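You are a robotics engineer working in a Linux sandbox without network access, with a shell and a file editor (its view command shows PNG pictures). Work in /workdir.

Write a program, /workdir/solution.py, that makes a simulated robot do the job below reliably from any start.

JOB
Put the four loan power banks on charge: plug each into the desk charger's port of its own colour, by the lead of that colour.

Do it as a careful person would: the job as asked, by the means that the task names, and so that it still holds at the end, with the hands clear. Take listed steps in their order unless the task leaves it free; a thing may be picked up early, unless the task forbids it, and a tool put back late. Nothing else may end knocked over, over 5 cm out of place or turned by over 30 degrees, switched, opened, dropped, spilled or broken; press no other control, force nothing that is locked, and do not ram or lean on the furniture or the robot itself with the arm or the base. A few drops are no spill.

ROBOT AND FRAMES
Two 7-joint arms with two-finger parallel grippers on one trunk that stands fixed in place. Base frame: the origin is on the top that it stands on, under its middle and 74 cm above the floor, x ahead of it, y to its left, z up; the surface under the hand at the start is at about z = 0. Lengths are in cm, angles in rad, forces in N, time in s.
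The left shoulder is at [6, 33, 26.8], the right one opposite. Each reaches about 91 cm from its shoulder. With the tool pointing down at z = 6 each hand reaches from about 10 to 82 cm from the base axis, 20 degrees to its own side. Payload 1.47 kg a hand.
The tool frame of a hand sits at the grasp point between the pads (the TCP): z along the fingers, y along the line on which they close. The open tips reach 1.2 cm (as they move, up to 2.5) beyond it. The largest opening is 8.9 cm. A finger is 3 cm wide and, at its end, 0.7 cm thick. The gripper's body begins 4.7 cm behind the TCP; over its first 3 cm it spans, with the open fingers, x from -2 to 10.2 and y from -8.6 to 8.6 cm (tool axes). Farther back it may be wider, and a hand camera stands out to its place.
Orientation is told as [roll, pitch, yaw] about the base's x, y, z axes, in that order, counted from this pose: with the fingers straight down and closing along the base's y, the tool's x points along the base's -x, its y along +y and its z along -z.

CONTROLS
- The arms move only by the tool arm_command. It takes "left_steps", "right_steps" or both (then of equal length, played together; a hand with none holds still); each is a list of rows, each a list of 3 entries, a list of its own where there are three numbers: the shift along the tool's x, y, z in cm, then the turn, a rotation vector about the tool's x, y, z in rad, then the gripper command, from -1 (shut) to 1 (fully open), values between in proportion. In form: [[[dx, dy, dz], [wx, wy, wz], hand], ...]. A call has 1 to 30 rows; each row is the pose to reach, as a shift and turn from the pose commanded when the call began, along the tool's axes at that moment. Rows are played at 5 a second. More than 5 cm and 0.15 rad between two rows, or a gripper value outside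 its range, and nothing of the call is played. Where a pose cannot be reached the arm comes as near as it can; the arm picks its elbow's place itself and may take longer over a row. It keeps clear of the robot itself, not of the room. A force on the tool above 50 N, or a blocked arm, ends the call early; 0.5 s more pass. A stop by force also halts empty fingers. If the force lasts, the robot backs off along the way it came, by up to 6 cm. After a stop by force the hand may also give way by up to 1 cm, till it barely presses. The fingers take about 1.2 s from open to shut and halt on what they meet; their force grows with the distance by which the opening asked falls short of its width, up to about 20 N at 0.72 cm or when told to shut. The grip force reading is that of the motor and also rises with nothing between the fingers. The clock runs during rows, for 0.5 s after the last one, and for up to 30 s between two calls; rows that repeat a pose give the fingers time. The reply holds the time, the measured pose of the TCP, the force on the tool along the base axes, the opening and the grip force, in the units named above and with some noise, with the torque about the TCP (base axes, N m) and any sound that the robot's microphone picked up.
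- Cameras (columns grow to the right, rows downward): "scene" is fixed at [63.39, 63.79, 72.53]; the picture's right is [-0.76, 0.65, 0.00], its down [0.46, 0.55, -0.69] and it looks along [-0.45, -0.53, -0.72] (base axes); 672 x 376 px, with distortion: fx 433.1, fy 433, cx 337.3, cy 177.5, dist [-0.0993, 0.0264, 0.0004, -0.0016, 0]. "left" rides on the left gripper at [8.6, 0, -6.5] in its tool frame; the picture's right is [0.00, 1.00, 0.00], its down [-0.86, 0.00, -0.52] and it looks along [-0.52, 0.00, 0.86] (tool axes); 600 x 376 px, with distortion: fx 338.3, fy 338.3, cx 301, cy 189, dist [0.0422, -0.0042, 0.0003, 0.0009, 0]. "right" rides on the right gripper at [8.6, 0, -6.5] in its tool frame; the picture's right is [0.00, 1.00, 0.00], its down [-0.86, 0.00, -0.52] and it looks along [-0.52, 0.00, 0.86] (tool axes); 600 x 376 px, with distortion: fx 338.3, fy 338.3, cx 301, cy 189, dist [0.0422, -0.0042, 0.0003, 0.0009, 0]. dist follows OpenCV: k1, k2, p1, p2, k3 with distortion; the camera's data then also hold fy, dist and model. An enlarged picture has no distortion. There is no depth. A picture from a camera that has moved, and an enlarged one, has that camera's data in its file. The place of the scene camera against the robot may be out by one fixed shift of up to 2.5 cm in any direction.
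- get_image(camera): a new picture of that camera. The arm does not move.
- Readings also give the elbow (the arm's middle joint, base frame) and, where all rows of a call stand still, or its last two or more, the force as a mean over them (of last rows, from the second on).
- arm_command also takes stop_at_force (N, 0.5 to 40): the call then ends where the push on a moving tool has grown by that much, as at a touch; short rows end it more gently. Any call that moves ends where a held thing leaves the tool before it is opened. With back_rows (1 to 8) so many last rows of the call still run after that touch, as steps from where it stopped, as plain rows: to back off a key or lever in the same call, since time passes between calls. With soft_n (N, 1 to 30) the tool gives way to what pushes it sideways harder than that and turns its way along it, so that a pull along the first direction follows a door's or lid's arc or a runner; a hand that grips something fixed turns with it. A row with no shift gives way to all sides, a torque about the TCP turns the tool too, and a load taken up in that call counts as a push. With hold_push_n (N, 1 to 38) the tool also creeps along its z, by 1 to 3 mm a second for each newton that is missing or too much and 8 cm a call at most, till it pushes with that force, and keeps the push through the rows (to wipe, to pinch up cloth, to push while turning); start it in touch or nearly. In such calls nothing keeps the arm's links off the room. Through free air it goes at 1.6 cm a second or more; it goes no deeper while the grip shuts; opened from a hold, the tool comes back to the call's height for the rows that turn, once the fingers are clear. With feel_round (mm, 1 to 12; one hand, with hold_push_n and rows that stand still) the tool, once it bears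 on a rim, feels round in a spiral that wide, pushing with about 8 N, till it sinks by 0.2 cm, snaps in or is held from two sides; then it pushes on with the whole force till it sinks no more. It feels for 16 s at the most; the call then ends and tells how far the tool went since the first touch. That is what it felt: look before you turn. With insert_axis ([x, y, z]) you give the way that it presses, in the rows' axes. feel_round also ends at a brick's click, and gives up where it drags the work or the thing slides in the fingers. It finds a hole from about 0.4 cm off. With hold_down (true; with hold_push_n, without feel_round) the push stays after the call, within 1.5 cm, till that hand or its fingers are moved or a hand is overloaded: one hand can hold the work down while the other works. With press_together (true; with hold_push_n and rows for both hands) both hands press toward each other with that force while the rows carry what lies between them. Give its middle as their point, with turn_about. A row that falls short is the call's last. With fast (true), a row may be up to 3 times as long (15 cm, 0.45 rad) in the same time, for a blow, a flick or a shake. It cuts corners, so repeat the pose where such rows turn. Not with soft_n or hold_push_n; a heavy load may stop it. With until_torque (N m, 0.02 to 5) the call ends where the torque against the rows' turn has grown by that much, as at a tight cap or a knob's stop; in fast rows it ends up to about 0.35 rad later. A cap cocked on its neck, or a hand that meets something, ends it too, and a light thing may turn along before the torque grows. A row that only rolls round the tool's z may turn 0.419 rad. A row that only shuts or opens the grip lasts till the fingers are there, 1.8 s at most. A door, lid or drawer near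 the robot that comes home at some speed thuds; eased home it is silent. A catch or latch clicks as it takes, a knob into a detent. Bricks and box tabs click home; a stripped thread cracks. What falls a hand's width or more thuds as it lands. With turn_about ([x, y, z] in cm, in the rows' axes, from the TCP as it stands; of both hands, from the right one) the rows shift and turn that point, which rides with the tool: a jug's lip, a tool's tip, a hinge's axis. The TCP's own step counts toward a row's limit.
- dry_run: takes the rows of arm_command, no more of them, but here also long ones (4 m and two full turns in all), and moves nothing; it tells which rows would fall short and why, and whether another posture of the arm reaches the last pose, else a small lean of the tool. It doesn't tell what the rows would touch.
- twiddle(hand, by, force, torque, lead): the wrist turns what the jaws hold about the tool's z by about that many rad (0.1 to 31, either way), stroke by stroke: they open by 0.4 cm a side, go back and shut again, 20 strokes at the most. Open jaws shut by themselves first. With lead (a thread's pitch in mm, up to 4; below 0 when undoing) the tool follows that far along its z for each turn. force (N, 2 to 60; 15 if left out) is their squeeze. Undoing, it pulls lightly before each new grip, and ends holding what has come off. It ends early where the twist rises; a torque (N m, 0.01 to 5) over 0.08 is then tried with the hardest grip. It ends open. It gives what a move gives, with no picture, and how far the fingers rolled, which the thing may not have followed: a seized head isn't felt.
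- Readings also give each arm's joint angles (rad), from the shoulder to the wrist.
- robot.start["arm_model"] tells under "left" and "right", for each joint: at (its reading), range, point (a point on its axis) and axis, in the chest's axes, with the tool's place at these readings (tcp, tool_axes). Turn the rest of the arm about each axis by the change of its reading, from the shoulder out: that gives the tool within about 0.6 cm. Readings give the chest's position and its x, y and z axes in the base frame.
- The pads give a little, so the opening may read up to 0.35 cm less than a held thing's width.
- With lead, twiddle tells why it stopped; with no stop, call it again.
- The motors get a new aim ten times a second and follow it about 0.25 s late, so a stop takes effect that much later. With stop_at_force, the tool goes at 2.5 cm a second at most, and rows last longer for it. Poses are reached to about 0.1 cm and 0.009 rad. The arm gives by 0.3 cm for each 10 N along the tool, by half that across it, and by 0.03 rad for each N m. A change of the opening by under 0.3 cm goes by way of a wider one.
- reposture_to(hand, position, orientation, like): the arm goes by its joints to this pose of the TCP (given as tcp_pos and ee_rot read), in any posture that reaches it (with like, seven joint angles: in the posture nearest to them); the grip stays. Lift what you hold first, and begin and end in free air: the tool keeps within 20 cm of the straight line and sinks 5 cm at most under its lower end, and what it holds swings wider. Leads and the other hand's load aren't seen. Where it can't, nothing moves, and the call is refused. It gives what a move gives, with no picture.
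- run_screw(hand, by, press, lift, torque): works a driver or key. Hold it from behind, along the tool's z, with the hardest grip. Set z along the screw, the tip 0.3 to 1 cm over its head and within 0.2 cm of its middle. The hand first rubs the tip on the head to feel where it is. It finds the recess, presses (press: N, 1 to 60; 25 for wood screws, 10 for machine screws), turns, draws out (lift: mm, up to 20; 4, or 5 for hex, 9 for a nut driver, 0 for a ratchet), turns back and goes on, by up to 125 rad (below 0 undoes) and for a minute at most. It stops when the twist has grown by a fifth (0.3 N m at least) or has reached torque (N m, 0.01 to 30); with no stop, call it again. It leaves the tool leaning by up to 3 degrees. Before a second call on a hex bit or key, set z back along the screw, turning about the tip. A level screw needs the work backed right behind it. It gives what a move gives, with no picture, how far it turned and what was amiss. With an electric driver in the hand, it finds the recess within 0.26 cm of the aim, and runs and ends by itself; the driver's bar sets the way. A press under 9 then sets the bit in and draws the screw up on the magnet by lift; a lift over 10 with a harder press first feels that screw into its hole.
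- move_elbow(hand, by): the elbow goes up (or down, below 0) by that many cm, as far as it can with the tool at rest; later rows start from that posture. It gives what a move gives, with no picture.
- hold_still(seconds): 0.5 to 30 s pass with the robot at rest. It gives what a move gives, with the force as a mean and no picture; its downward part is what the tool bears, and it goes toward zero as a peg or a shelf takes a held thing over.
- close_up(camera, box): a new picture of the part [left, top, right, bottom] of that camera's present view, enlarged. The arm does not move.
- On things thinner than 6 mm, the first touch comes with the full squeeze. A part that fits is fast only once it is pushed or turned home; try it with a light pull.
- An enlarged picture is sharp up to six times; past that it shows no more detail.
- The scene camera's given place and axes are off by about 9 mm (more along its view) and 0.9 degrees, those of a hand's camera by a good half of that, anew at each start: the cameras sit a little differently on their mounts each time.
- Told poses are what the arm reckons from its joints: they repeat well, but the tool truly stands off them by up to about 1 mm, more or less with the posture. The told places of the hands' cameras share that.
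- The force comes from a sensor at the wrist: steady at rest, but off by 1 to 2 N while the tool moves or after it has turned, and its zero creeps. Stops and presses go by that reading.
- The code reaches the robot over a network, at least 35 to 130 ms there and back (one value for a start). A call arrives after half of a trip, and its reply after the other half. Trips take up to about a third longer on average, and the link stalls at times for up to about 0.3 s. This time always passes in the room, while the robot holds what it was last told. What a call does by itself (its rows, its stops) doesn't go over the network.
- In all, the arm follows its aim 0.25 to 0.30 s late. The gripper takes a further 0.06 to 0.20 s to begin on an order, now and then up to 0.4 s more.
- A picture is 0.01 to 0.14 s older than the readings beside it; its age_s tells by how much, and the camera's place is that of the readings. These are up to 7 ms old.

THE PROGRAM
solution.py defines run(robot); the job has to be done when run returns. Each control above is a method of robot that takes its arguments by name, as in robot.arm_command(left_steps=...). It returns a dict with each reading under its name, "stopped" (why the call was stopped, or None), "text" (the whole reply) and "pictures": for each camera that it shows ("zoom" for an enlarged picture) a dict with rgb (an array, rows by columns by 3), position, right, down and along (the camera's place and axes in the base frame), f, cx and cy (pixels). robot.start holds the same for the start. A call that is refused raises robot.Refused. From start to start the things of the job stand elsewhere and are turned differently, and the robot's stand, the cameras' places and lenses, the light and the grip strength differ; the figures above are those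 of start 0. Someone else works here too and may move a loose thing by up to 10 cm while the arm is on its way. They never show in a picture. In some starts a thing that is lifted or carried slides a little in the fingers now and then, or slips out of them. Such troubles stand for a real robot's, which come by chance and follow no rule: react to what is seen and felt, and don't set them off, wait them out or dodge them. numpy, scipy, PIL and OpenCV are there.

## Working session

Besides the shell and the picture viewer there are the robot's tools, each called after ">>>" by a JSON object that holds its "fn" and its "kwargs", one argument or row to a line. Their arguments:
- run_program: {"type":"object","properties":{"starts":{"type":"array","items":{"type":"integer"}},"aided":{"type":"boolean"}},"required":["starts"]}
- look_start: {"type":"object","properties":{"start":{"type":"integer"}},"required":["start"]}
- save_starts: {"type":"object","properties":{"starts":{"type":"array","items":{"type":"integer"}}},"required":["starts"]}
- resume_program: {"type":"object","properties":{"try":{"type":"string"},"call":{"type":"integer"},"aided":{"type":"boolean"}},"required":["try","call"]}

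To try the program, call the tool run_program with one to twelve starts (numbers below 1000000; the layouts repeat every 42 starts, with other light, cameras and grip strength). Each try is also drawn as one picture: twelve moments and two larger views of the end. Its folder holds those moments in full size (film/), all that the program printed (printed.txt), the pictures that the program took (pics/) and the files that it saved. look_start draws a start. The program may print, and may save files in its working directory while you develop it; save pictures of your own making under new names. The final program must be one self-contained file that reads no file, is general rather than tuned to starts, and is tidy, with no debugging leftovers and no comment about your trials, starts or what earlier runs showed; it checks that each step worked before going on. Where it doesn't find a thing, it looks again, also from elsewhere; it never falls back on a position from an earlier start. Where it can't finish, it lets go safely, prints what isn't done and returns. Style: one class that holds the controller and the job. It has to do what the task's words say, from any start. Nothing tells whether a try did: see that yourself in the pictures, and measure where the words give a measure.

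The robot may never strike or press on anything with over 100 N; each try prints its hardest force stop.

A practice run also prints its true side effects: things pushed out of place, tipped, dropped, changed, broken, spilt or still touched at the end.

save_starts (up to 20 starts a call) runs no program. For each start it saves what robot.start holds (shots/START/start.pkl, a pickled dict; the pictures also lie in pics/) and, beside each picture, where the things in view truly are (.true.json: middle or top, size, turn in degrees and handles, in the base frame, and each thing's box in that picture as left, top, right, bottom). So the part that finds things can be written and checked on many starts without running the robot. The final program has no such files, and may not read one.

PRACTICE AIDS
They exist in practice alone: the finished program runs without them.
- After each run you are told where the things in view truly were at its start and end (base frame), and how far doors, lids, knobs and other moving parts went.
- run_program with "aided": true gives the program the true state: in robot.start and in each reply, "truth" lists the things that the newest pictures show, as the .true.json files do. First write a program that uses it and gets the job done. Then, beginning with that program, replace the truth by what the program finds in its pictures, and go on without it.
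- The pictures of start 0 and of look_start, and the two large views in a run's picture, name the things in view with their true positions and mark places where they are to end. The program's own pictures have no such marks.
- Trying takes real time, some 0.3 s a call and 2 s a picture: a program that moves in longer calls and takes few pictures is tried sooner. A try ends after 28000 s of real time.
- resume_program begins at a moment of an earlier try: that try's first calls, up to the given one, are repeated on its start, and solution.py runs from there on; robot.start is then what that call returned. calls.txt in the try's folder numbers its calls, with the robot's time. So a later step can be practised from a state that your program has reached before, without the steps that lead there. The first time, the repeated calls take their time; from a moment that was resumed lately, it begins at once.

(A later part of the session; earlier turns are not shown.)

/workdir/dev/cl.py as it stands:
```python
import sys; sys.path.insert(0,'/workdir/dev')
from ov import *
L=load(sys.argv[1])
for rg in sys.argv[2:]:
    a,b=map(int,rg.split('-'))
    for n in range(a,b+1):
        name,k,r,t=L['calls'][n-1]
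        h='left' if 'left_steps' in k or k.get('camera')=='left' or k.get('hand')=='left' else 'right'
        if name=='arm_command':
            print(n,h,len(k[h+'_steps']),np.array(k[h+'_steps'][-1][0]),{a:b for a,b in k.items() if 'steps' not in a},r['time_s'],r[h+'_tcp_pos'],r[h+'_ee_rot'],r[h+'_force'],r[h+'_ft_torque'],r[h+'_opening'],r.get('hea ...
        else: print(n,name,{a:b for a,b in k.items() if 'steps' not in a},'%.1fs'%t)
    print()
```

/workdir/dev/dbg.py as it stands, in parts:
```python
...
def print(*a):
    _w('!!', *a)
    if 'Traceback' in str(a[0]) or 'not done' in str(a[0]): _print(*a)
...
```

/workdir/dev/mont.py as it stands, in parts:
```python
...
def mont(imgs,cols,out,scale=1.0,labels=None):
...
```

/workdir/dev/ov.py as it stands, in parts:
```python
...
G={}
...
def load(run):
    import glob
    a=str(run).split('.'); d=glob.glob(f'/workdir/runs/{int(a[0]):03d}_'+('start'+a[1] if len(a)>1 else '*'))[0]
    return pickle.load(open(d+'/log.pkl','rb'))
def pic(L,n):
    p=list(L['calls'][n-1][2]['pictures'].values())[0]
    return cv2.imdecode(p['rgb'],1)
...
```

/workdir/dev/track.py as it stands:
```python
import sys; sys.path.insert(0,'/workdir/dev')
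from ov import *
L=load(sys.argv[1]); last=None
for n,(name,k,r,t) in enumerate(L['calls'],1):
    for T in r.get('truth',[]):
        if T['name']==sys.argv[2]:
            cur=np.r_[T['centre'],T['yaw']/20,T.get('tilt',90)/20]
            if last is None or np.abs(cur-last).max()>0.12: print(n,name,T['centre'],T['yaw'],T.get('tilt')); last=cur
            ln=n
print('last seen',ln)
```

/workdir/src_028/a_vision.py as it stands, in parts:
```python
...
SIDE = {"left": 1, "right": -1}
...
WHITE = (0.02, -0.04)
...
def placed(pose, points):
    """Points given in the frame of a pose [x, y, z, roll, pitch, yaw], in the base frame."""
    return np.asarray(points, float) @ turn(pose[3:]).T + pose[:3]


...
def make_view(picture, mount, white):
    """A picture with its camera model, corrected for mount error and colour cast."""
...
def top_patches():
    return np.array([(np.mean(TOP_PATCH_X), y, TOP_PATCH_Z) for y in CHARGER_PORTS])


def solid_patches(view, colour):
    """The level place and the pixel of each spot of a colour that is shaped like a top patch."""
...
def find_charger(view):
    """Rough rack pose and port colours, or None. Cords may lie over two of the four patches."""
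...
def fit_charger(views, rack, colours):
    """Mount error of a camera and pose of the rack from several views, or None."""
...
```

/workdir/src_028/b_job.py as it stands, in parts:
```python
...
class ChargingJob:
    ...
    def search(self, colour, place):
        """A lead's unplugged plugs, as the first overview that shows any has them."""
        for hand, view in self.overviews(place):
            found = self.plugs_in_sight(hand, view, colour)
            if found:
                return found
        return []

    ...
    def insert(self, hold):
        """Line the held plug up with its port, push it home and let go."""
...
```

```bash
cd /workdir && sed -n 521,1030p src/b_job.py
```

```text
    def meeting(self, grip, hold):
        """The poses of giver and taker, leaning apart, as a plug is handed over, and the taker's hold."""
        side, anchor = SIDE[grip.hand], self.ports[grip.plug.colour, MATE[grip.plug.kind]]
        aside = np.clip(-self.rack[1], anchor - 16, anchor + 16)
        place = placed(self.rack, [HANDOVER_PLACE[0], aside, HANDOVER_PLACE[1]])
        taken = np.array([2 * FINGER_HALF_WIDTH + HANDOVER_GAP - hold[0], 0, -GRIP_DEPTH, 0])
        giving, taking = (np.array([side * np.pi / 4, 0, yaw]) for yaw in (side * np.pi, 0))
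        return (np.r_[place - turn(giving) @ hold[:3], giving],
                np.r_[place - turn(taking) @ taken[:3], taking], taken)

    def effort(self, grip):
        """How awkward a grip and the way on from it are; infinite if they cannot be done."""
        hand, plug = grip.hand, grip.plug
        cost = self.strain(hand, grip.pose)
        if np.isinf(cost):
            return cost
        if not grip.direct:
            return cost + self.resting_place(grip, grip.pose)[0]
        ready = hand_pose_at(self.port(*plug.key), plug.kind, usual_hold(plug.kind), PLUGS[plug.kind].shell)
        swing = abs(grip.pose[5] - SIDE[hand] * np.pi * on_edge(plug) - ready[5])
        cost += self.strain(OTHER[hand] if on_edge(plug) else hand, ready) + 0.5 * swing
        return cost if swing < np.pi + 0.5 else np.inf

    def free_places(self, grip, start):
        """(cost, place) on the desk for a held lead, the best first: near, in the clear, with a slack cord."""
        colour, kind = grip.plug.key
        clutter = cKDTree(np.concatenate([*self.cords.values(), [self.rack[:3]]])[:, :2])
        mate_is_in = (colour, MATE[kind]) in self.seated
        mate = self.expected_place(colour, MATE[kind])
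        span = LEAD_SPAN - 2
        if grip.slack and mate_is_in:
            span = np.clip(np.linalg.norm(start[:2] - mate[:2]) + 2, 18, span - grip.slack)
        # A plug that is to follow its mate stays behind it.
        behind = np.sign(start[1] - mate[1]) if self.passes_mate(grip.plug) and not mate_is_in else 0
        places = []
        for x, y in product(np.arange(17.5, self.rack[0] - 6, 2.4), np.arange(-36, 37, 3.0)):
            place = np.array([x, start[1] + y, PLUGS[kind].half[2]])
            room = self.rack_distance(place) - CORD_ZONE - grip.slack / 2 - 2 * on_edge(grip.plug)
            if (room > 0 and np.linalg.norm(place[:2] - mate[:2]) < span
                    and (mate_is_in or not self.fate(colour, kind, place + [3, 0, 0])[0])):
                cost = 0.1 * np.linalg.norm(place[:2] - start[:2]) + 0.25 * max(0, 3 - room)
                cost += max(0, 4.5 - clutter.query(place[:2])[0])
                cost += 0.7 * max(0, 6 * abs(behind) - behind * (place[1] - mate[1]))
                cost += sum(0.5 * max(0, 9 + grip.slack - np.linalg.norm(place[:2] - bad[:2]))
                            for bad in self.bad_places[colour, kind])
                places.append((cost, place))
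        return sorted(places, key=itemgetter(0))

    def resting_place(self, grip, start):
        """(cost, pose) for laying a held lead down so that its plug is easy to take on from there."""
        best = (np.inf, start)
        for cost, place in self.free_places(grip, start):
            for swing in sorted(np.arange(-7, 8) * 0.4, key=abs) if cost < best[0] else ():
                pose = np.r_[place, 0, 0, start[5] + swing]
                total = cost + 0.6 * abs(swing) + self.strain(grip.hand, pose)
                # As the plug is let go, its cord turns it back some way.
                for spring in (-0.35, 0.35) if total < best[0] and not grip.slack else ():
                    yaw = wrapped(grip.plug.pose[5] + pose[5] - grip.pose[5] - 0.35 * swing + spring)
                    plug = make_plug(*grip.plug.key, np.r_[place, np.pi / 2 * on_edge(grip.plug), 0, yaw])
                    total += 0.3 * min(map(self.effort, direct_grips(plug)))
                if total < best[0]:
                    best = (total, pose)
        return best

    def grip_options(self, plug, plugging):
        """The grips that there is room for, the best first.

        Those that keep failing are left out. Cords in the way count for less after a few goes.
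        """
        skipped, goes, opening = self.misses[plug.key] // 2, self.goes[plug.key], grip_opening(plug)
        mate_is_in = (plug.colour, MATE[plug.kind]) in self.seated
        groups = [direct_grips(plug)] if plugging and not skipped else []
        ranked = []
        for grips in groups + [relay_grips(plug, shift) for shift in GRIP_SHIFTS[skipped:]]:
            others, own = entanglement(grips[0].pose, opening, plug.cords, plug.colour)
            # A pinched cord would be dragged along, and pull out a plug that it leads to.
            pinching = others == 2 or own == 2 and mate_is_in
            if self.fits(grips[0].pose, opening) and (not pinching or goes % 4 == 0):
                ranked.append((2 * max(0, others - goes // 3) + max(0, own - goes // 2), grips))
        note("room", [(int(self.fits(g[0].pose, opening)), *map(int, entanglement(g[0].pose, opening, plug.cords, plug.colour))) for g in groups + [relay_grips(plug, shift) for shift in GRIP_SHIFTS]])  #DBG
        for _, grips in sorted(ranked, key=itemgetter(0)):
            costs = np.array([self.effort(grip) for grip in grips])
            yield from (grips[index] for index in costs.argsort() if np.isfinite(costs[index]))

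    def cord_grips(self, plug):
        """Grips on a plug's cord where it lies straight and free, the nearest to the plug first."""
        points, shunned = self.cords[plug.colour], list(self.bad_places[plug.key])
        for key in self.seated:
            points = points[np.linalg.norm(points[:, :2] - self.port(*key)[:2], axis=1) > CORD_ZONE]
        for point in points[np.argsort(np.linalg.norm(points - plug.pose[:3], axis=1))]:
            if any(np.linalg.norm(point[:2] - place[:2]) < 1.5 for place in shunned):
                continue
            pose = cord_pose(points, point)
            if pose is None or not self.fits(pose, CORD_OPENING + 1):
                continue
            if entanglement(pose, CORD_OPENING, self.cords, plug.colour)[0]:
                continue
            shunned.append(point)
            slack = np.clip(np.linalg.norm(point[:2] - plug.pose[:2]), 3, 8)
            ways = product(SIDE, pose + np.outer(range(-2, 3), [0, 0, 0, 0, 0, np.pi]))
            hand, pose = min(ways, key=lambda way: self.strain(*way) + self.radius(*way) / 50
                             - self.wrist_room(*way) / 10)
            if np.isfinite(self.strain(hand, pose)):
                yield make_grip(hand, plug, pose, slack=slack)

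    def hover(self, grip):
        """Bring the hand high over a grip; whether the way down and onward is in reach from there."""
        hand, plug, way = grip.hand, grip.plug, [grip.pose]
        if grip.direct:
            hold = np.r_[within(grip.pose, plug.pose[:3]), 0]
            goal = hand_pose_at(self.port(*plug.key), plug.kind, hold, 0)
            way += self.carrying_route(grip, grip.pose, self.meeting(grip, hold)[0] if on_edge(plug) else goal)
        try:
            self.travel(hand, upright(grip.pose, SWING_HEIGHT), self.opening[hand])
        except self.robot.Refused:
            note("unreachable (refused)", hand, way[0])  #DBG
            return False
        self.opening[hand] = 4.0
        note("hover", *plug.key, hand, grip.pose, within(grip.pose, plug.pose[:3])[0], grip.direct, grip.slack)  #DBG
        return self.reachable(hand, way)

    def approach(self, grips):
        """Bring a hand over the first of some grips that is in reach; gives that grip, or None."""
        return next(filter(self.hover, grips), None)

    def next_plug(self, plugs):
        """Which of a lead's plugs to take, and whether only to lay it out in the open.

        Unless it keeps failing, the one that need not pass its mate goes in first, else the one that
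        would fare worse by waiting. A mate that this would leave hard to get at is moved beforehand.
        """
        *later, first = sorted(plugs, key=lambda plug: (
            -(self.goes[plug.key] // 3), not self.passes_mate(plug), self.fate(*plug.key, plug.pose[:3])))
        for mate in later:
            if self.fate(*mate.key, mate.pose[:3])[0] and self.goes[mate.key] < 3:
                return mate, True
        return first, False

    def waiting(self):
        """The unfinished leads that have not had their turn in this round."""
        return [colour for colour in HUES if self.unplugged(colour) and colour not in self.served]

    def next_lead(self):
        """The lead whose way to its ports passes over the fewest plugs of the others."""
        def cost(colour):
            span = [self.port(colour, kind)[1] for kind in PLUGS]
            span += [place[1] for key, place in self.last_seen.items() if key[0] == colour]
            covered = [key for key, place in self.last_seen.items()
                       if key[0] != colour and key not in self.seated
                       and min(span) - 4 < place[1] < max(span) + 4]
            return len(covered), np.ptp(span)
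        return min(self.waiting(), key=cost)

    # ------------------------------------------------------------ handling plugs

    def feel_down(self, hand, pose, step, force):
        """Lower the fingers to a pose; if they meet something they stay just off it."""
        if not self.move(hand, pose, step=step, force=force):
            self.move(hand, drawn_back(self.aim[hand], 0.06))

    def close_on(self, grip, opening, least):
        """Lower the open fingers to a grip and shut them on something of the least thickness given."""
        hand, pose = grip.hand, grip.pose
        self.opening[hand] = opening
        self.glide(hand, at_height(pose, HOVER_HEIGHT - 1), at_height(pose, pose[2] + 1.8), step=2.5)
        self.feel_down(hand, pose, step=0.25, force=4)
        short = self.measured(hand)[2] - pose[2]
        if short > 0.6:
            raise RuntimeError("the fingers do not get down far enough")
        self.held = grip
        thickness = self.set_grip(hand, 0)
        if short > 0.16 and thickness > least:
            # A finger stood on something. Closer to the plug it may get past.
            note("second bite", short, thickness)  #DBG
            self.set_grip(hand, thickness + 0.4)
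            self.feel_down(hand, pose, step=0.1, force=3)
            thickness = self.set_grip(hand, 0)
        note("picked", hand, self.measured(hand) - pose, thickness)  #DBG
        if thickness < least:
            self.let_go(hand)
            raise RuntimeError(f"the grip missed: the fingers shut to {thickness:.2f} cm")

    def fresh_hold(self):
        """Place (hand frame) and pitch of the plug that the fingers have just shut on."""
        pose = self.held.plug.pose
        return np.r_[within(self.measured(self.held.hand), pose[:3]) * [1, 0, 1], pose[4]]

    def grips_across(self, hand, width):
        """Whether the fingers hold something of this width; their pads give a little."""
        return -0.2 < self.reading[f"{hand}_opening"] - width < 0.08

    def let_go(self, hand, distance=2.5, play=0.8):
        """Open by some play and draw the fingers out along themselves."""
        self.set_grip(hand, self.reading[f"{hand}_opening"] + play)
        self.held = None
        clear = drawn_back(self.aim[hand], distance)
        self.move(hand, clear, at_height(clear, max(clear[2], SWING_HEIGHT)), step=2)

    def lifted(self, pose):
        """Waypoints that raise a held plug and take it away from the rack."""
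        up = at_height(pose, max(CARRY_HEIGHT, pose[2]))
        return up, up - np.r_[turn(self.rack[3:])[:, 0], 0, 0, 0] * max(0, within(self.rack, up[:3])[0] + 6)

    def lay_down(self):
        """Lay the held lead down in a free place."""
        hand = self.held.hand
        cost, pose = self.resting_place(self.held, self.aim[hand])
        up, back = self.lifted(self.aim[hand])
        above = upright(pose if np.isfinite(cost) else back, CARRY_HEIGHT)
        self.glide(hand, up, step=2)
        # A cord that comes taut ends the way early, before it pulls a plug out.
        self.move(hand, *self.route(hand, back, above), step=2, force=6)
        self.last_seen[self.held.plug.key] = self.aim[hand][:3] * [1, 1, 0]
        note("lay down", cost, pose, self.aim[hand] - above)  #DBG
        if self.move(hand, upright(self.aim[hand], DESK_GRIP + 1.2), step=0.5, force=5):
            self.move(hand, upright(self.aim[hand], DESK_GRIP - 0.04), step=0.2, force=3)
        # A bent cord would stay wedged between fingers that open only a little.
        self.let_go(hand, play=3.2 if self.held.slack else 0.8)

    def tug(self, plug):
        """Pull a plug that is hidden, or that the fingers cannot get at, into the open by its cord."""
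        self.bad_places[plug.key].append(plug.pose)
        for _ in self.overviews(plug.pose):
            grip = self.approach(self.cord_grips(plug))
            if grip:
                self.bad_places[plug.key].append(grip.pose)
                seen = cord_pose(self.lead_points(self.look(grip.hand), plug.colour), grip.pose)
                note("tug", *plug.key, plug.pose[:2], seen)  #DBG
                if seen is not None and self.fits(np.r_[seen[:2], grip.pose[2:]], CORD_OPENING):
                    grip.pose = np.r_[seen[:2], grip.pose[2:]]
                self.close_on(grip, CORD_OPENING, CORD_WIDTH / 2)
                self.lay_down()
                return
        raise RuntimeError("no part of the lead can be gripped")

    def slide_out(self, plug):
        """Draw a plug away from the rack with the fingertips on its top; False if they have no room."""
        x, y, _ = within(self.rack, plug.pose[:3])
        yaw = self.rack[5] + (0 if x < 0.5 else -np.sign(y) * np.pi / 2)
        height = plug.pose[2] + lying_height(plug.kind, plug.pose[3]) + FINGER_REACH
        top = np.r_[plug.pose[:2], height, 0, 0, yaw]
        for ahead, aside in product(np.arange(1.2, -2, -0.2), (0, -0.8, 0.8, -1.5, 1.5)):
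            pose = np.r_[placed(top, [ahead, aside, 0]), top[3:]]
            if self.fits(pose, 0.4):
                break
        else:
            return False
        hand, pose = min(product(SIDE, pose + np.outer([0, 1, -1], [0, 0, 0, 0, 0, np.pi])),
                         key=lambda way: self.strain(*way) + self.radius(*way) / 100)
        note("slide out", *plug.key, plug.pose, hand, ahead, aside)  #DBG
        self.bad_places[plug.key].append(plug.pose)
        self.travel(hand, at_height(pose, HOVER_HEIGHT), 0.4)
        self.glide(hand, at_height(pose, pose[2] + 0.6), step=0.5, force=5)
        if self.move(hand, at_height(pose, pose[2] - 0.45), step=0.1, force=2):
            raise RuntimeError("the fingertips did not meet the plug")
        # The plug follows for less than half of the stroke.
        stroke = np.r_[turn([0, 0, yaw]) @ [max(1.5, 3 + 1.6 * ahead), 0, 0], 0, 0, 0]
        self.play(hand, list(np.linspace(self.aim[hand], self.aim[hand] - stroke, 14)), hold_push_n=3)
        self.aim[hand] = self.measured(hand)
        return True

    def dislodge(self, plug):
        """Free a plug that cannot be gripped as it lies."""
        self.misses[plug.key] = 0
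        for colour in self.waiting():
            if (np.linalg.norm(plug.cords[colour] - plug.pose[:3], axis=1) < 1.5).sum() > 5:
                self.connect(colour)    # which takes its cord off this plug
                return
        tries = sum(np.linalg.norm(place[:2] - plug.pose[:2]) < 0.7 for place in self.bad_places[plug.key])
        if tries > 1 or self.rack_distance(plug.pose[:3]) > 6 or not self.slide_out(plug):
            self.tug(plug)

    def carrying_route(self, grip, start, goal):
        """Waypoints that take a held plug low over the desk, round the hanging cords, to a pose."""
        up, back = self.lifted(start)
        (x, first, _), (_, last, _) = within(self.rack, [back[:3], goal[:3]])
        bend, via = 0.7 * first + 0.3 * last, []
        if abs(last - first) > 22:
            via = [(min(x, -16), bend), (-14, last)]
            towing = (grip.plug.colour, MATE[grip.plug.kind]) not in self.seated
            if towing and any(min(first, last) < self.ports[key] < max(first, last) for key in self.seated):
                # A wide berth, a little past the port, leaves the trailing plug clear of the cords.
                end = np.clip(goal[1] + 12 * np.sign(last - first), -18, 18) - self.rack[1]
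                via = [(TOWING_LANE, bend), (TOWING_LANE, end)]
        via = [placed(self.rack, [*corner, 0])[:2] for corner in via]
        return [up, *self.route(grip.hand, back, upright(goal, CARRY_HEIGHT), via), goal]

    def carry(self, goal):
        hand = self.held.hand
        self.glide(hand, *self.carrying_route(self.held, self.aim[hand], goal), step=2.5)

    def hand_over(self):
        """Pass a plug that is held on edge to the other hand, which then holds it flat; gives that hold."""
        grip, giver, taker = self.held, self.held.hand, OTHER[self.held.hand]
        width = 2 * PLUGS[grip.plug.kind].half[1]
        giving, taking, hold = self.meeting(grip, self.fresh_hold())
        self.carry(giving)
        self.swing(taker, drawn_back(taking, 10))
        self.set_grip(taker, width + 1.4)
        arrived = self.move(taker, taking, step=0.5, force=5)
        note("taker", arrived, within(taking, self.measured(taker)[:3]), self.reading["stopped"])  #DBG
        self.look(taker)  #DBG
        taken = arrived and self.set_grip(taker, 0) > width - 0.2
        note("hand over", giver, hold, self.reading[f"{taker}_opening"], self.reading[f"{taker}_force"])  #DBG
        self.let_go(giver if taken else taker, 10)
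        self.held = make_grip(taker, make_plug(*grip.plug.key, upright(taking, 0)), taking) if taken else grip
        self.park(giver if taken else taker)
        if not taken:
            raise RuntimeError("the other hand did not get hold of the plug")
        self.glide(taker, upright(taking, taking[2]))
        return hold

    def measure_hold(self, hand, colour, kind, expected, felt):
        """See how the plug sits in the fingers: its place (hand frame) and pitch."""
        if not self.grips_across(hand, 2 * PLUGS[kind].half[1]):
            raise RuntimeError("the plug has slipped from the grip")
        pose = self.measured(hand)
        view = self.zoom(hand, plug_corners(held_pose(pose, expected), kind, 0.6))
        hold = fit_hold(view, pose, colour, kind, expected, felt)
        note("hold", colour, kind, hold, None if hold is None else hold - expected, view=view, plug=(held_pose(pose, expected if hold is None else hold), kind), data=(pose, expected, felt))  #DBG
        if hold is None:
            raise RuntimeError("the plug cannot be made out in the fingers")
        overhang = hold[0] + PLUGS[kind].half[0] - FINGER_HALF_WIDTH
        juts_out = 0.1 + 1.8 * max(0, -hold[3]) < overhang < 1.6
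        if not juts_out or abs(hold[3]) > 0.35 or hold[2] < -FINGER_REACH - 0.2:
            raise RuntimeError("the plug sits badly in the fingers")
        return hold

    def depth_in(self, hand, port, kind, hold):
        shape = PLUGS[kind]
        tip = placed(held_pose(self.measured(hand), hold), [shape.half[0] + shape.shell, 0, 0])
        return within(port, tip)[0]

    def insert(self, hold):
        """Line the held plug up with its port, push it home and let go."""
        hand, (colour, kind) = self.held.hand, self.held.plug.key
        port, felt = self.port(colour, kind, hand), False
        for probe in PROBES:
            hold = self.measure_hold(hand, colour, kind, hold, felt)
            self.glide(hand, hand_pose_at(port, kind, hold, -0.95), step=1)
            view = self.zoom(hand, placed(port, CORNERS * [0, 1.2, 0.8]))
            seen = find_port(view, port, kind, 0.3)
            note("port", colour, kind, None if seen is None else seen - port, view=view, port=(port if seen is None else seen, kind))  #DBG
            port = port if seen is None else seen
            ready = hand_pose_at(port, kind, hold, -0.35, *probe)
            self.glide(hand, ready, step=1)
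            if self.press_home(hand, port, kind, hold):
                note("seated", colour, kind, hand, probe, within(seated_pose(port, kind), held_pose(self.measured(hand), hold)[:3]))  #DBG
                self.seated.add((colour, kind))
                self.goes[colour, kind] = 0
                self.let_go(hand)
                return
            # Where the tip met the face tells how far the plug really juts out.
            depth = self.depth_in(hand, port, kind, hold) - PAD_GIVE
            felt = -0.8 < depth < 0.35
            self.glide(hand, ready, step=0.4)
            self.glide(hand, standoff_pose(port, kind, hold), step=1)
            if felt:
                hold = hold - np.r_[turn([0, hold[3], 0]) @ [depth, 0, 0], 0]
        raise RuntimeError("the plug does not go into its port")

    def press_home(self, hand, port, kind, hold):
        """Push the held plug toward its port; True if it snapped in."""
        inward = np.r_[turn(port[3:])[:, 0], 0, 0, 0]
        self.heard = self.heard.replace("snap", "")
        for force in (18, 26):
            left = max(0, PLUGS[kind].shell - self.depth_in(hand, port, kind, hold))
            self.move(hand, self.aim[hand] + (left + ARM_GIVE * force) * inward, step=0.15, force=force)
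            note("press", force, self.depth_in(hand, port, kind, hold), self.heard, self.reading[f"{hand}_force"])  #DBG
            depth = self.depth_in(hand, port, kind, hold)
            if depth > PLUGS[kind].shell - 0.03 if "snap" in self.heard else depth < 0.25:
                break
        return "snap" in self.heard

    def reseat(self, key):
        """Square a plug that sits loose or askew in its port between the fingers, and push it home."""
        plug = make_plug(*key, self.loose.pop(key))
        hand = "left" if self.ports[key] > 0 else "right"
        port = self.port(*key, hand)
        plug.pose = np.r_[placed(port, within(port, plug.pose[:3]) * [1, 0, 0]), port[3:]]
        grip = make_grip(hand, plug, grip_pose(plug))
        self.travel(hand, at_height(grip.pose, HOVER_HEIGHT), PORT_OPENING)
        self.close_on(grip, PORT_OPENING, 2 * CORD_WIDTH)
        self.press_home(hand, port, plug.kind, self.fresh_hold())
        self.seated.add(key)
        self.squared.add(key)
        self.let_go(hand)

    def fetch(self, plug, plugging):
        """Take a plug to its port, or else to where it is easier to take from."""
        grip = self.approach(self.grip_options(plug, plugging))
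        if grip:
            plug = self.inspect(grip.hand, plug)
            grip = self.approach(self.grip_options(plug, plugging))
        if not grip:
            self.dislodge(plug)
            return
        self.close_on(grip, grip_opening(plug), 2 * CORD_WIDTH)
        square = self.grips_across(grip.hand, 2 * PLUGS[plug.kind].half[1 + on_edge(plug)])
        if not square:
            self.bad_places[plug.key].append(plug.pose)
        if square and grip.direct:
            hold = self.hand_over() if on_edge(plug) else self.fresh_hold()
            self.carry(standoff_pose(self.port(*plug.key, self.held.hand), plug.kind, hold))
            self.insert(hold)
        else:
            self.lay_down()

    def recover(self):
        """After a failed step, lay down what the fingers may still hold."""
        hand = self.held.hand
        self.last_seen[self.held.plug.key] = self.aim[hand][:3] * [1, 1, 0]
        try:
            if self.reading[f"{hand}_opening"] > CORD_WIDTH / 2:
                self.lay_down()
        except self.failures as reason:
            print(f"laying the lead down: {reason}")
        if self.held:
            self.let_go(hand)

    def managed(self, step, *arguments):
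        """Do a step; gives whether it worked, and leaves the fingers empty if not."""
        try:
            step(*arguments)
            return True
        except self.failures as reason:
            print(step.__name__, *arguments, f"failed: {reason}")
        if self.held:
            self.recover()
        return False

    def attempt(self, colour):
        """One go at a lead: a plug into its port, or to where the next go has it easier."""
        key = max((key for key in self.missing() if key[0] == colour), key=lambda key: key in self.loose)
        if key in self.loose:
            self.reseat(key)
            return
        plugs = self.search(colour, self.expected_place(*key))
        if not plugs:
            self.tug(make_plug(*key, np.r_[self.expected_place(*key), 0, 0, 0]))
            return
        plug, staging = self.next_plug(plugs)
        self.goes[plug.key] += 1
        try:
            self.fetch(plug, not staging)
        except (RuntimeError, self.robot.Refused):
            self.misses[plug.key] += 1
            raise
        self.misses[plug.key] = 0

    def connect(self, colour):
        """Plug in both ends of a lead, or leave it for the next round if that keeps failing."""
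        self.served.add(colour)
        setbacks = 0
        for _ in range(ATTEMPTS):
            setbacks += not self.managed(self.attempt, colour)
            if "pop" in self.heard:
                self.managed(self.check_ports)
            if setbacks == PATIENCE or not self.unplugged(colour):
                return

    # ------------------------------------------------------------ the job

    def missing(self):
        return [key for key in product(HUES, PLUGS) if key not in self.seated]

    def check_ports(self):
        """Look from two sides whether each plug that was pushed in still sits flush and straight."""
        self.heard = ""
        for hand, side in SIDE.items():
            views = {key: [] for key in self.seated if self.ports[key] * side > 0}
            for aside in (3, 24) if views else ():
                self.travel(hand, np.r_[placed(self.rack, [1, aside * side, 25]), 0, 0.4, 0.25 * side], 0.4)
                for (colour, kind), seen in views.items():
                    home = seated_pose(self.port(colour, kind, hand), kind)
                    seen.append(self.zoom(hand, plug_corners(home, kind, 1.0)))
            for key, seen in views.items():
                port = self.port(*key, hand)
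                pose, home = judge_seat(seen, port, *key)
                if not home or key not in self.squared and (np.abs(pose - port)[4:] > SKEW).any():
                    print(f"{key[1]} {key[0]} plug: it does not sit flush in its port")
                    self.seated.remove(key)
                    if pose is not None:
                        self.loose[key] = pose

    def work(self):
        """Connect the leads in rounds; True once every plug is seen to be home."""
        for _ in range(ROUNDS):
            self.served.clear()
            while self.waiting():
                self.connect(self.next_lead())
            if self.managed(self.check_ports) and not self.missing():
                return True
        return False

    def run(self):
        done = any(self.managed(self.survey) for _ in range(PATIENCE)) and self.work()
        for hand in SIDE:
            self.managed(self.park, hand)
        for colour, kind in self.missing():
            print(f"not done: the {kind} {colour} plug is not in its port")
        if not self.missing():
            print("all four power banks are on charge" if done else "not done: the last look at the plugs")


def run(robot):
    ChargingJob(robot).run()
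```

```bash
cd /workdir && cat dev/ov.py; cat dev/nt.sh; cat dev/ovs.py; ls runs | tail -15; ls runs/*37*327* | head; 
```

```text
"""overlay viewer: ov.py run pattern [out] [cols] [scale] [first:last]"""
import sys,pickle,cv2,numpy as np,re
sys.path.insert(0,'/workdir/dev'); from mont import mont
from types import SimpleNamespace
G={}
exec(open('/workdir/src/a_vision.py').read()+open('/workdir/src/b_job.py').read(),G); G['note']=lambda *a,**k:None
np.set_printoptions(precision=3,suppress=True,linewidth=200)
def load(run):
    import glob
    a=str(run).split('.'); d=glob.glob(f'/workdir/runs/{int(a[0]):03d}_'+('start'+a[1] if len(a)>1 else '*'))[0]
    return pickle.load(open(d+'/log.pkl','rb'))
def pic(L,n):
    p=list(L['calls'][n-1][2]['pictures'].values())[0]
    return cv2.imdecode(p['rgb'],1)
def view_of(L,N):
    im=pic(L,N['n']); rgb=im[...,::-1].astype(np.float32)
    return SimpleNamespace(rgb=rgb,size=np.array(rgb.shape[1::-1]),chroma=G['chroma'](cv2.GaussianBlur(rgb,(0,0),0.8))-np.float32(N['white']),origin=N['origin'],axes=N['axes'],focal=N['focal'],centre=N['centre'],dist=N['dist'],n=N['n'],white=N['white']),im
def draw_plug(im,v,pose,kind,col=(255,0,255)):
    for p in G['project'](v,G['placed'](pose,G['plug_outline'](v,pose,kind))): cv2.circle(im,tuple(np.round(p).astype(int).tolist()),1,col,-1)
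def overlay(L,N):
    v,im=view_of(L,N)
    if 'plug' in N: draw_plug(im,v,*N['plug'])
    for p in N.get('plugs',[]): draw_plug(im,v,*p)
    if 'points' in N:
        for p in G['project'](v,np.concatenate(list(N['points'].values())) if isinstance(N['points'],dict) else N['points']): cv2.circle(im,tuple(np.round(p).astype(int).tolist()),1,(255,255,0),-1)
    if 'port' in N:
        pose,kind=N['port']; m=G['PLUGS'][kind].mouth
        q=G['project'](v,G['placed'](pose,[(0,a*m[0],b*m[1]) for a,b in((1,1),(1,-1),(-1,-1),(-1,1))]))
        cv2.polylines(im,[np.round(q).astype(np.int32)],True,(255,0,255),1)
    return im
if __name__=='__main__':
    L=load(sys.argv[1]); pat=sys.argv[2]; a=sys.argv+[None]*5
    Ns=[N for N in L['notes'] if re.search(pat,f"{N['n']} "+' '.join(x for x in N['args'] if isinstance(x,str)))]
    if a[6]: Ns=eval(f'Ns[{a[6]}]')
    mont([overlay(L,N) for N in Ns],int(a[4] or 3),a[3] or '/workdir/v/ov.png',float(a[5] or 0.8),[f"{N['n']} "+' '.join(x for x in N['args'] if isinstance(x,str)) for N in Ns])
    print(len(Ns))
#!/bin/bash
# nt.sh run.start [pattern]
r=$(printf %03d ${1%%.*}); s=${1##*.}
grep -E "${2:-!!|grip |seated|slide|lay down|STOP|HEARD|unreach|check .* [0-9inf.]*[1-9f]}" /workdir/runs/${r}_start$s/notes.txt | cut -c1-${3:-150}
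"""ovs.py out cols scale run:a-b ... : overview pictures, cropped"""
import sys; sys.path.insert(0,'/workdir/dev')
from ov import *
ims=[];names=[]
for a in sys.argv[3:]:
    run,r=a.split(':'); lo,hi=map(int,r.split('-')); L=load(run)
    for n in range(lo,min(hi,len(L['calls']))+1):
        if L['calls'][n-1][0]=='get_image': ims.append(pic(L,n)[:300]); names.append(f'{run}:{n}')
mont(ims,int(sys.argv[1]),'/workdir/v/t.png',float(sys.argv[2]),names); print(names)
027_start771204
027_start864209
027_start95530
037_start308
037_start311
037_start315
037_start327
037_start345
037_start360
037_start361
037_start369
037_start373
037_start427
037_start449
037_start48302
calls.txt
film
film.png
log.pkl
notes.txt
pics
printed.txt
solution.py
```

```bash
cd /workdir && python3 dev/cl.py 37.327 1-26 | cut -c1-200; cat > /tmp/z.py <<'E'
import sys; sys.path.insert(0,'/workdir/dev')
from ov import *
L=load('37.327')
ns=[n for n in range(1,26) if L['calls'][n-1][0]=='close_up']
mont([pic(L,n) for n in ns],3,'/workdir/v/t.png',0.7,[str(n) for n in ns])
print(L.keys())
E
python3 /tmp/z.py
```

```text
1 reposture_to {'hand': 'left', 'position': [30.0, 44.0, 32.0], 'orientation': [0.0, 0.0, 0.7000000000000002], 'like': [-0.4297622790966885, -0.3, -0.0, 2.2, -0.0, 1.2, -2.8]} 2.4s
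2 reposture_to {'hand': 'right', 'position': [40.260128042768464, 0.2802174234474836, 17.032], 'orientation': [0.0, 0.0, 0.004611291841583931], 'like': [0.7708906588076394, -0.3, -0.0, 2.2, -0.0, 1.2,
3 close_up {'camera': 'right', 'box': [166, 105, 437, 275]} 1.9s
4 reposture_to {'hand': 'right', 'position': [39.538008384506945, 4.875438857632835, 16.0], 'orientation': [-0.3500000000000001, -0.10000000000000009, -0.09538870815841616], 'like': [0.846060529731825
5 right 2 [0.005 0.009 0.039] {} 6.3 [39.51, 4.89, 15.99] [-0.349, -0.108, -0.094] [0.1, -0.3, -0.3] [0.01, 0.01, 0.01] 8.89   2.1s
6 close_up {'camera': 'right', 'box': [178, 114, 434, 274]} 1.5s
7 reposture_to {'hand': 'right', 'position': [35.336260899128405, -1.3044102758990987, 16.0], 'orientation': [0.0, -0.4500000000000002, 0.2046112918415841], 'like': [0.8240362613954133, -0.3, -0.0, 2.
8 right 2 [0.558 0.03  1.288] {} 9.2 [35.4, -1.23, 14.6] [-0.006, -0.452, 0.206] [-0.1, -0.2, -0.4] [0.03, -0.03, 0.01] 8.89   1.1s
9 close_up {'camera': 'right', 'box': [165, 98, 435, 267]} 1.9s
10 right 5 [-0.61  -0.002 -1.262] {} 10.9 [35.38, -1.29, 16.01] [-0.002, 0.003, 0.208] [0.4, 0.2, -0.5] [-0.04, 0.06, 0.0] 8.89   2.0s
11 reposture_to {'hand': 'right', 'position': [38.73250683675443, -3.5433456325158197, 16.0], 'orientation': [0.3500000000000001, -0.10000000000000009, -0.09538870815841616], 'like': [0.73277118497235
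12 right 2 [-0.093  0.018 -0.004] {} 13.3 [38.84, -3.6, 16.07] [0.351, -0.103, -0.098] [-0.2, 0.0, 0.1] [-0.01, -0.02, -0.01] 8.89   1.0s
13 close_up {'camera': 'right', 'box': [165, 110, 424, 272]} 1.4s
14 reposture_to {'hand': 'right', 'position': [39.51315953483543, 3.231007552580148, 16.47898355362551], 'orientation': [0.0, -0.1499999999999999, -0.6953887081584158], 'like': [0.8243472775195648, -0
15 close_up {'camera': 'right', 'box': [160, 77, 470, 271]} 1.7s
16 reposture_to {'hand': 'right', 'position': [38.70914453298089, 0.27306533514826553, 19.599999999999998], 'orientation': [0.0, 0.0, 0.004611291841583931], 'like': [0.7939445135972463, -0.3, -0.0, 2.
17 close_up {'camera': 'right', 'box': [183, 115, 418, 263]} 1.5s
18 reposture_to {'hand': 'right', 'position': [37.845906697865736, 5.921920520375041, 18.19494892727421], 'orientation': [-0.3500000000000001, -0.10000000000000009, -0.09538870815841616], 'like': [0.8
19 close_up {'camera': 'right', 'box': [194, 123, 417, 263]} 1.5s
20 reposture_to {'hand': 'right', 'position': [32.87510923633621, -1.8151369936873991, 16.235435890023815], 'orientation': [0.0, -0.4500000000000002, 0.2046112918415841], 'like': [0.8594916239186007, 
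21 close_up {'camera': 'right', 'box': [185, 112, 417, 257]} 1.2s
22 reposture_to {'hand': 'right', 'position': [36.872668531995444, -4.249980947611897, 18.19494892727421], 'orientation': [0.3500000000000001, -0.10000000000000009, -0.09538870815841616], 'like': [0.7
23 close_up {'camera': 'right', 'box': [183, 123, 409, 264]} 1.5s
24 reposture_to {'hand': 'right', 'position': [38.04101601305797, 4.459417180892691, 18.786369138298713], 'orientation': [0.0, -0.1499999999999999, -0.6953887081584158], 'like': [0.8632029040807238, -
25 close_up {'camera': 'right', 'box': [176, 94, 446, 263]} 1.3s
26 reposture_to {'hand': 'right', 'position': [40.260128042768464, 0.2802174234474836, 17.032], 'orientation': [0.0, 0.0, 0.004611291841583931], 'like': [0.7708906588076394, -0.3, -0.0, 2.2, -0.0, 1.2

dict_keys(['notes', 'calls'])
```

View /workdir/v/t.png

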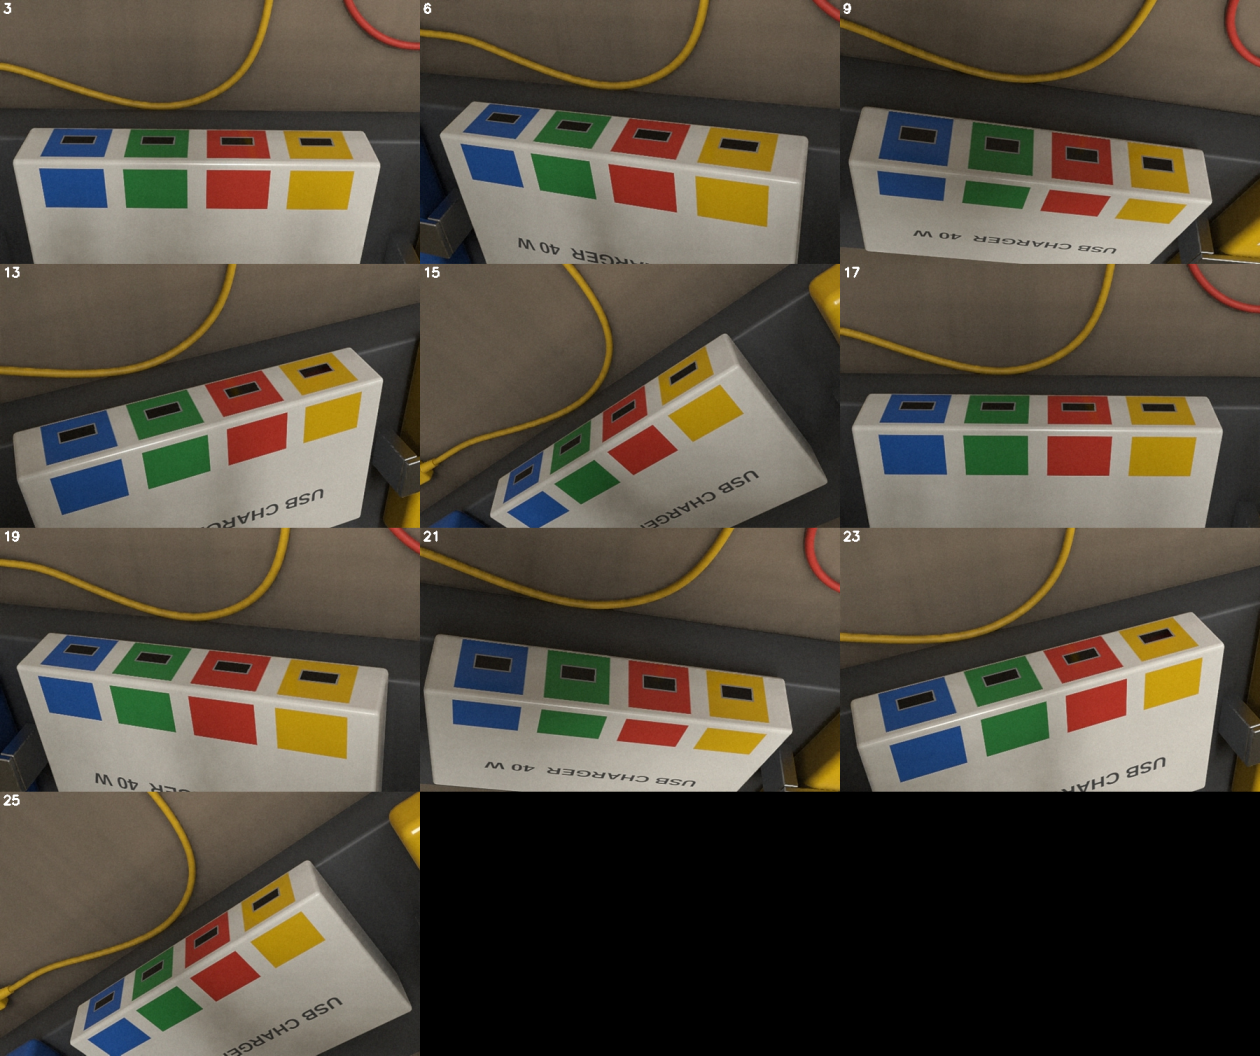

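```bash
cd /workdir && cat > /tmp/z.py <<'E'
import sys; sys.path.insert(0,'/workdir/dev')
from ov import *
globals().update({k:v for k,v in G.items() if not k.startswith('__')})
L=load('37.327')
st=pickle.load(open('/workdir/shots/327/start.pkl','rb'))
for hand in SIDE:
    print(hand,find_charger(make_view(st['pictures'][hand],np.zeros(6),WHITE)))
rack,colours=next(filter(None,(find_charger(make_view(st['pictures'][hand],np.zeros(6),WHITE)) for hand in SIDE)))
ns=[n for n in range(1,26) if L['calls'][n-1][0]=='close_up']
views=[]
for n in ns:
    p=dict(list(L['calls'][n-1][2]['pictures'].values())[0]); p['rgb']=pic(L,n)[...,::-1]
    v=make_view(p,np.zeros(6),WHITE); views.append(v)
    print(n,[[ (place-placed(rack,patch)[:2]).round(2).tolist() for place,_ in solid_patches(v,c)] for c,patch in zip(colours,top_patches())])
print(fit_charger(views[:5],rack,colours))
E
python3 /tmp/z.py; grep -i -A6 charger shots/327/pics/*scene*.true.json | head -20
```

```text
left (array([41.784,  0.287,  4.2  ,  0.   ,  0.   ,  0.005]), ['blue', 'green', 'red', 'yellow'])
right (array([44.076, -0.369,  4.2  ,  0.   ,  0.   ,  0.   ]), ['blue', 'green', 'red', 'yellow'])
3 [[[1.86, -0.62]], [[1.89, -0.58]], [[1.94, -0.53]], [[1.97, -0.49]]]
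6 [[[2.11, -0.94]], [[2.12, -0.83]], [[2.14, -0.73]], [[2.15, -0.62]]]
9 [[[2.85, -0.46]], [[2.92, -0.23]], [[2.99, 0.0]], [[3.07, 0.24]]]
13 [[[1.9, -0.74]], [[1.94, -0.69]], [[1.99, -0.65]], [[2.03, -0.6]]]
15 [[[1.62, -1.66]], [[1.63, -1.51]], [[1.65, -1.41]], [[1.67, -1.3]]]
17 [[[1.93, -0.66]], [[1.96, -0.63]], [[2.01, -0.58]], [[2.03, -0.54]]]
19 [[[2.17, -1.0]], [[2.18, -0.89]], [[2.19, -0.79]], [[2.2, -0.68]]]
21 [[[2.87, -0.43]], [[2.94, -0.23]], [[3.01, -0.02]], [[3.08, 0.21]]]
23 [[[1.92, -0.73]], [[1.96, -0.69]], [[2.01, -0.65]], [[2.05, -0.61]]]
25 [[[1.65, -1.69]], [[1.66, -1.56]], [[1.68, -1.46]], [[1.69, -1.35]]]
None
```

```bash
cd /workdir && dev/nt.sh 37.373 "yellow|press|check" 200 | tail -60
```

```text
[21 21s] spot yellow [33.64  1.56  0.5 ] wide [33.656  1.569  0.45   0.     0.    -1.47 ] 0.02
[22 21s] spot yellow [27.76  0.84  0.5 ] small [27.685  0.887  0.4    0.     0.    -1.474] 0.023
[47 45s] spot yellow [33.64   1.706  0.5  ] wide [33.611  1.665  0.45   0.     0.    -1.477] 0.007
[48 45s] spot yellow [27.64   0.986  0.5  ] small [27.663  0.996  0.4    0.     0.    -1.478] 0.026
[54 52s] spot yellow [33.64   1.672  0.5  ] wide [33.649  1.514  0.45   0.     0.    -1.472] 0.021
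[55 52s] spot yellow [27.76   0.832  0.5  ] small [27.693  0.861  0.4    0.     0.    -1.472] 0.022
[56 56s] hover yellow small right [27.609  1.707  2.62   0.     0.    -1.472] 0.85 True 0.0
[65 61s] inspect yellow small [27.683  0.88   0.382  0.074  0.008 -1.475] 0.017
[65 61s] inspect yellow small [27.683  0.88   0.382  0.074  0.008 -1.475] 0.017
[65 61s] inspect yellow small [27.683  0.88   0.382  0.074  0.008 -1.475] 0.017
[67 63s] hover yellow small right [27.601  1.726  2.62   0.     0.    -1.475] 0.85 True 0.0
[73 74s] hold yellow small [ 0.823 -0.049 -2.346  0.013] [-0.034 -0.049 -0.038  0.005]
[75 75s] port yellow small [-0.    0.04  0.04  0.    0.    0.  ]
[77 80s] press 18 0.909 snap [-15.0, -6.2, 3.5]
[77 80s] seated yellow small right (0, 0.07) [ 0.209  0.049 -0.   ]
[83 87s] spot yellow [32.56  5.4   0.5 ] wide [32.544  5.495  0.45   0.     0.    -1.486] 0.026
[84 90s] hover yellow wide right [32.481  6.243  2.65   0.     0.    -1.486] 0.75 True 0.0
[93 95s] inspect yellow wide [32.562  5.422  0.461  0.022  0.009 -1.489] 0.011
[93 95s] inspect yellow wide [32.562  5.422  0.461  0.022  0.009 -1.489] 0.011
[93 95s] inspect yellow wide [32.562  5.422  0.461  0.022  0.009 -1.489] 0.011
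[95 98s] hover yellow wide right [32.501  6.169  2.661  0.     0.    -1.489] 0.75 True 0.0
[101 108s] hold yellow wide [ 0.712 -0.065 -2.249  0.012] [-0.071 -0.065 -0.08   0.003]
[103 109s] port yellow wide [-0.    0.04  0.02  0.    0.    0.  ]
[105 114s] press 18 1.2 snap [3.1, 3.1, -4.1]
[105 114s] seated yellow wide right (0, 0.07) [ 0.     0.027 -0.05 ]
[135 156s] press 18 1.256 snap [-1.4, 0.4, -0.4]
[197 251s] press 18 0.601 snap [1.2, -0.2, -0.2]
[198 254s] press 26 0.942 snap [0.3, 0.2, 0.1]
[229 294s] press 18 1.225 snap [-0.5, -0.7, -2.5]
[257 328s] press 18 0.817 snap [-1.4, 0.1, -0.9]
[288 371s] press 18 0.795 snap [-0.8, 0.2, -0.3]
[313 403s] press 18 1.246 snap [0.4, -1.3, -2.8]
[326 412s] check red wide 0.0 [ 0.034  0.037 -0.117 -0.007  0.   ] 0.018
[326 412s] check red wide 0.0 [ 0.034  0.037 -0.117 -0.007  0.   ] 0.018
[326 412s] check yellow small 0.0 [ 0.033  0.056 -0.003 -0.011 -0.003] 0.022
[326 412s] check yellow small 0.0 [ 0.033  0.056 -0.003 -0.011 -0.003] 0.022
[326 412s] check red small 0.0 [ 0.006  0.011 -0.016 -0.009  0.004] 0.015
[326 412s] check red small 0.0 [ 0.006  0.011 -0.016 -0.009  0.004] 0.015
[326 412s] check yellow wide 0.0 [-0.135  0.07   0.045 -0.019  0.005] 0.016
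[326 412s] check yellow wide 0.0 [-0.135  0.07   0.045 -0.019  0.005] 0.016
[338 422s] check green wide 0.0 [ 0.033 -0.064 -0.035 -0.017 -0.003] 0.014
[338 422s] check green wide 0.0 [ 0.033 -0.064 -0.035 -0.017 -0.003] 0.014
[338 422s] check blue small 0.0 [ 0.03  -0.105 -0.035  0.001 -0.006] 0.03
[338 422s] check blue small 0.0 [ 0.03  -0.105 -0.035  0.001 -0.006] 0.03
[338 422s] check green small 0.0 [ 0.036 -0.059 -0.001  0.023 -0.01 ] 0.022
[338 422s] check green small 0.0 [ 0.036 -0.059 -0.001  0.023 -0.01 ] 0.022
[338 422s] check blue wide 0.0 [ 0.039 -0.083 -0.016 -0.041 -0.003] 0.016
[338 422s] check blue wide 0.0 [ 0.039 -0.083 -0.016 -0.041 -0.003] 0.016
```

```bash
cd /workdir && python3 dev/track.py 37.373 "wide yellow plug" | tail -30; python3 dev/cl.py 37.373 100-109 | cut -c1-260
```

```text
1 reposture_to [33.7, 1.0, 0.5] -175.0 90
72 arm_command [32.6, 4.5, 0.5] -173.0 90
74 arm_command [32.6, 4.9, 0.5] -175.0 90
100 arm_command [38.0, 15.0, 4.1] -90.0 91
102 arm_command [39.5, 15.0, 4.2] -90.0 91
104 arm_command [40.1, 15.1, 4.3] -90.0 91
105 arm_command [41.6, 15.1, 4.2] -90.0 90
last seen 339
100 right 17 [ 8.444  5.013 -3.685] {} 107.8 [36.8, 15.03, 6.3] [0.004, -0.014, -0.002] [0.6, 0.0, -0.7] [0.0, 0.09, 0.0] 1.6   10.9s
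101 close_up {'camera': 'right', 'box': [197, 213, 399, 340]} 1.1s
102 right 3 [-1.469  0.056 -0.077] {} 109.1 [38.26, 15.08, 6.4] [-0.004, -0.012, -0.002] [0.9, 0.2, -0.7] [-0.04, 0.14, -0.02] 1.6   2.5s
103 close_up {'camera': 'right', 'box': [249, 307, 349, 369]} 1.1s
104 right 2 [-0.604  0.036 -0.09 ] {} 110.2 [38.82, 15.09, 6.51] [-0.004, -0.012, 0.0] [0.5, 0.2, -0.5] [-0.04, 0.07, -0.01] 1.6   1.9s
105 right 21 [-2.86   0.002  0.034] {'stop_at_force': 18} 114.5 [40.44, 15.13, 6.4] [0.0, -0.003, 0.008] [3.1, 3.1, -4.1] [0.08, 0.06, 0.08] 1.6 snap stopped in row 18 (right hand): the force on the tool change 10.3s
106 right 2 [0. 0. 0.] {} 116.3 [40.44, 15.14, 6.4] [-0.002, -0.002, 0.007] [0.1, -0.1, -0.1] [0.01, 0.02, -0.01] 2.4   1.8s
107 right 7 [ 0.168 -0.008 -9.49 ] {} 118.3 [39.93, 15.15, 16.03] [0.004, -0.014, 0.007] [0.6, -0.3, 0.1] [0.04, 0.08, 0.0] 2.4   3.0s
108 reposture_to {'hand': 'right', 'position': [30.0, -44.0, 32.0], 'orientation': [0.0, 0.0, -0.7000000000000002], 'like': [-0.4297622790966885, -0.3, -0.0, 2.2, -0.0, 1.2, -2.8]} 1.9s
109 reposture_to {'hand': 'left', 'position': [36.441052599465934, 29.95867923264908, 33.0], 'orientation': [0.0, 0.3999999999999999, 0.0], 'like': [1.2995780857042851, -0.3, -1.2, 2.2, -0.3, 1.2, -2.8]} 2.1s
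```

```bash
cd /workdir && cat dev/track.py; grep -h "check " runs/0{25,26,27,37}_*/notes.txt | awk 'NR%2==0' | python3 -c "
import sys,re,numpy as np
v=[]
for l in sys.stdin:
    m=re.search(r'check (\w+) (\w+) (\S+) \[\s*(\S+)',l)
    if m: v.append((float(m[4]),m[2],m[3]))
v.sort(); print(len(v)); print(v[:40])
"
```

```text
import sys; sys.path.insert(0,'/workdir/dev')
from ov import *
L=load(sys.argv[1]); last=None
for n,(name,k,r,t) in enumerate(L['calls'],1):
    for T in r.get('truth',[]):
        if T['name']==sys.argv[2]:
            cur=np.r_[T['centre'],T['yaw']/20,T.get('tilt',90)/20]
            if last is None or np.abs(cur-last).max()>0.12: print(n,name,T['centre'],T['yaw'],T.get('tilt')); last=cur
            ln=n
print('last seen',ln)
326
[(-0.135, 'wide', '0.0'), (-0.078, 'wide', '0.0'), (-0.06, 'wide', '0.0'), (-0.045, 'wide', '0.0'), (-0.04, 'wide', '0.0'), (-0.032, 'wide', '0.0'), (-0.031, 'wide', '0.0'), (-0.023, 'wide', '0.0'), (-0.02, 'wide', '0.0'), (-0.019, 'small', '0.0'), (-0.012, 'small', '0.0'), (-0.01, 'small', '0.0'), (-0.002, 'wide', '0.0'), (0.0, 'wide', '0.0'), (0.002, 'wide', '0.0'), (0.004, 'wide', '0.0'), (0.004, 'wide', '0.0'), (0.006, 'small', '0.0'), (0.006, 'small', '0.0'), (0.007, 'wide', '0.0'), (0.008, 'small', '0.0'), (0.011, 'small', '0.0'), (0.011, 'wide', '0.0'), (0.012, 'small', '0.0'), (0.012, 'wide', '0.0'), (0.014, 'small', '0.0'), (0.014, 'small', '0.0'), (0.014, 'wide', '0.0'), (0.014, 'wide', '0.0'), (0.014, 'wide', '0.0'), (0.015, 'small', '0.0'), (0.015, 'wide', '0.0'), (0.015, 'wide', '0.0'), (0.015, 'wide', '0.0'), (0.015, 'wide', '0.0'), (0.016, 'small', '0.0'), (0.016, 'small', '0.0'), (0.016, 'wide', '0.0'), (0.016, 'wide', '0.0'), (0.016, 'wide', '0.0')]grep: runs/026_*/notes.txt: No such file or directory
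```

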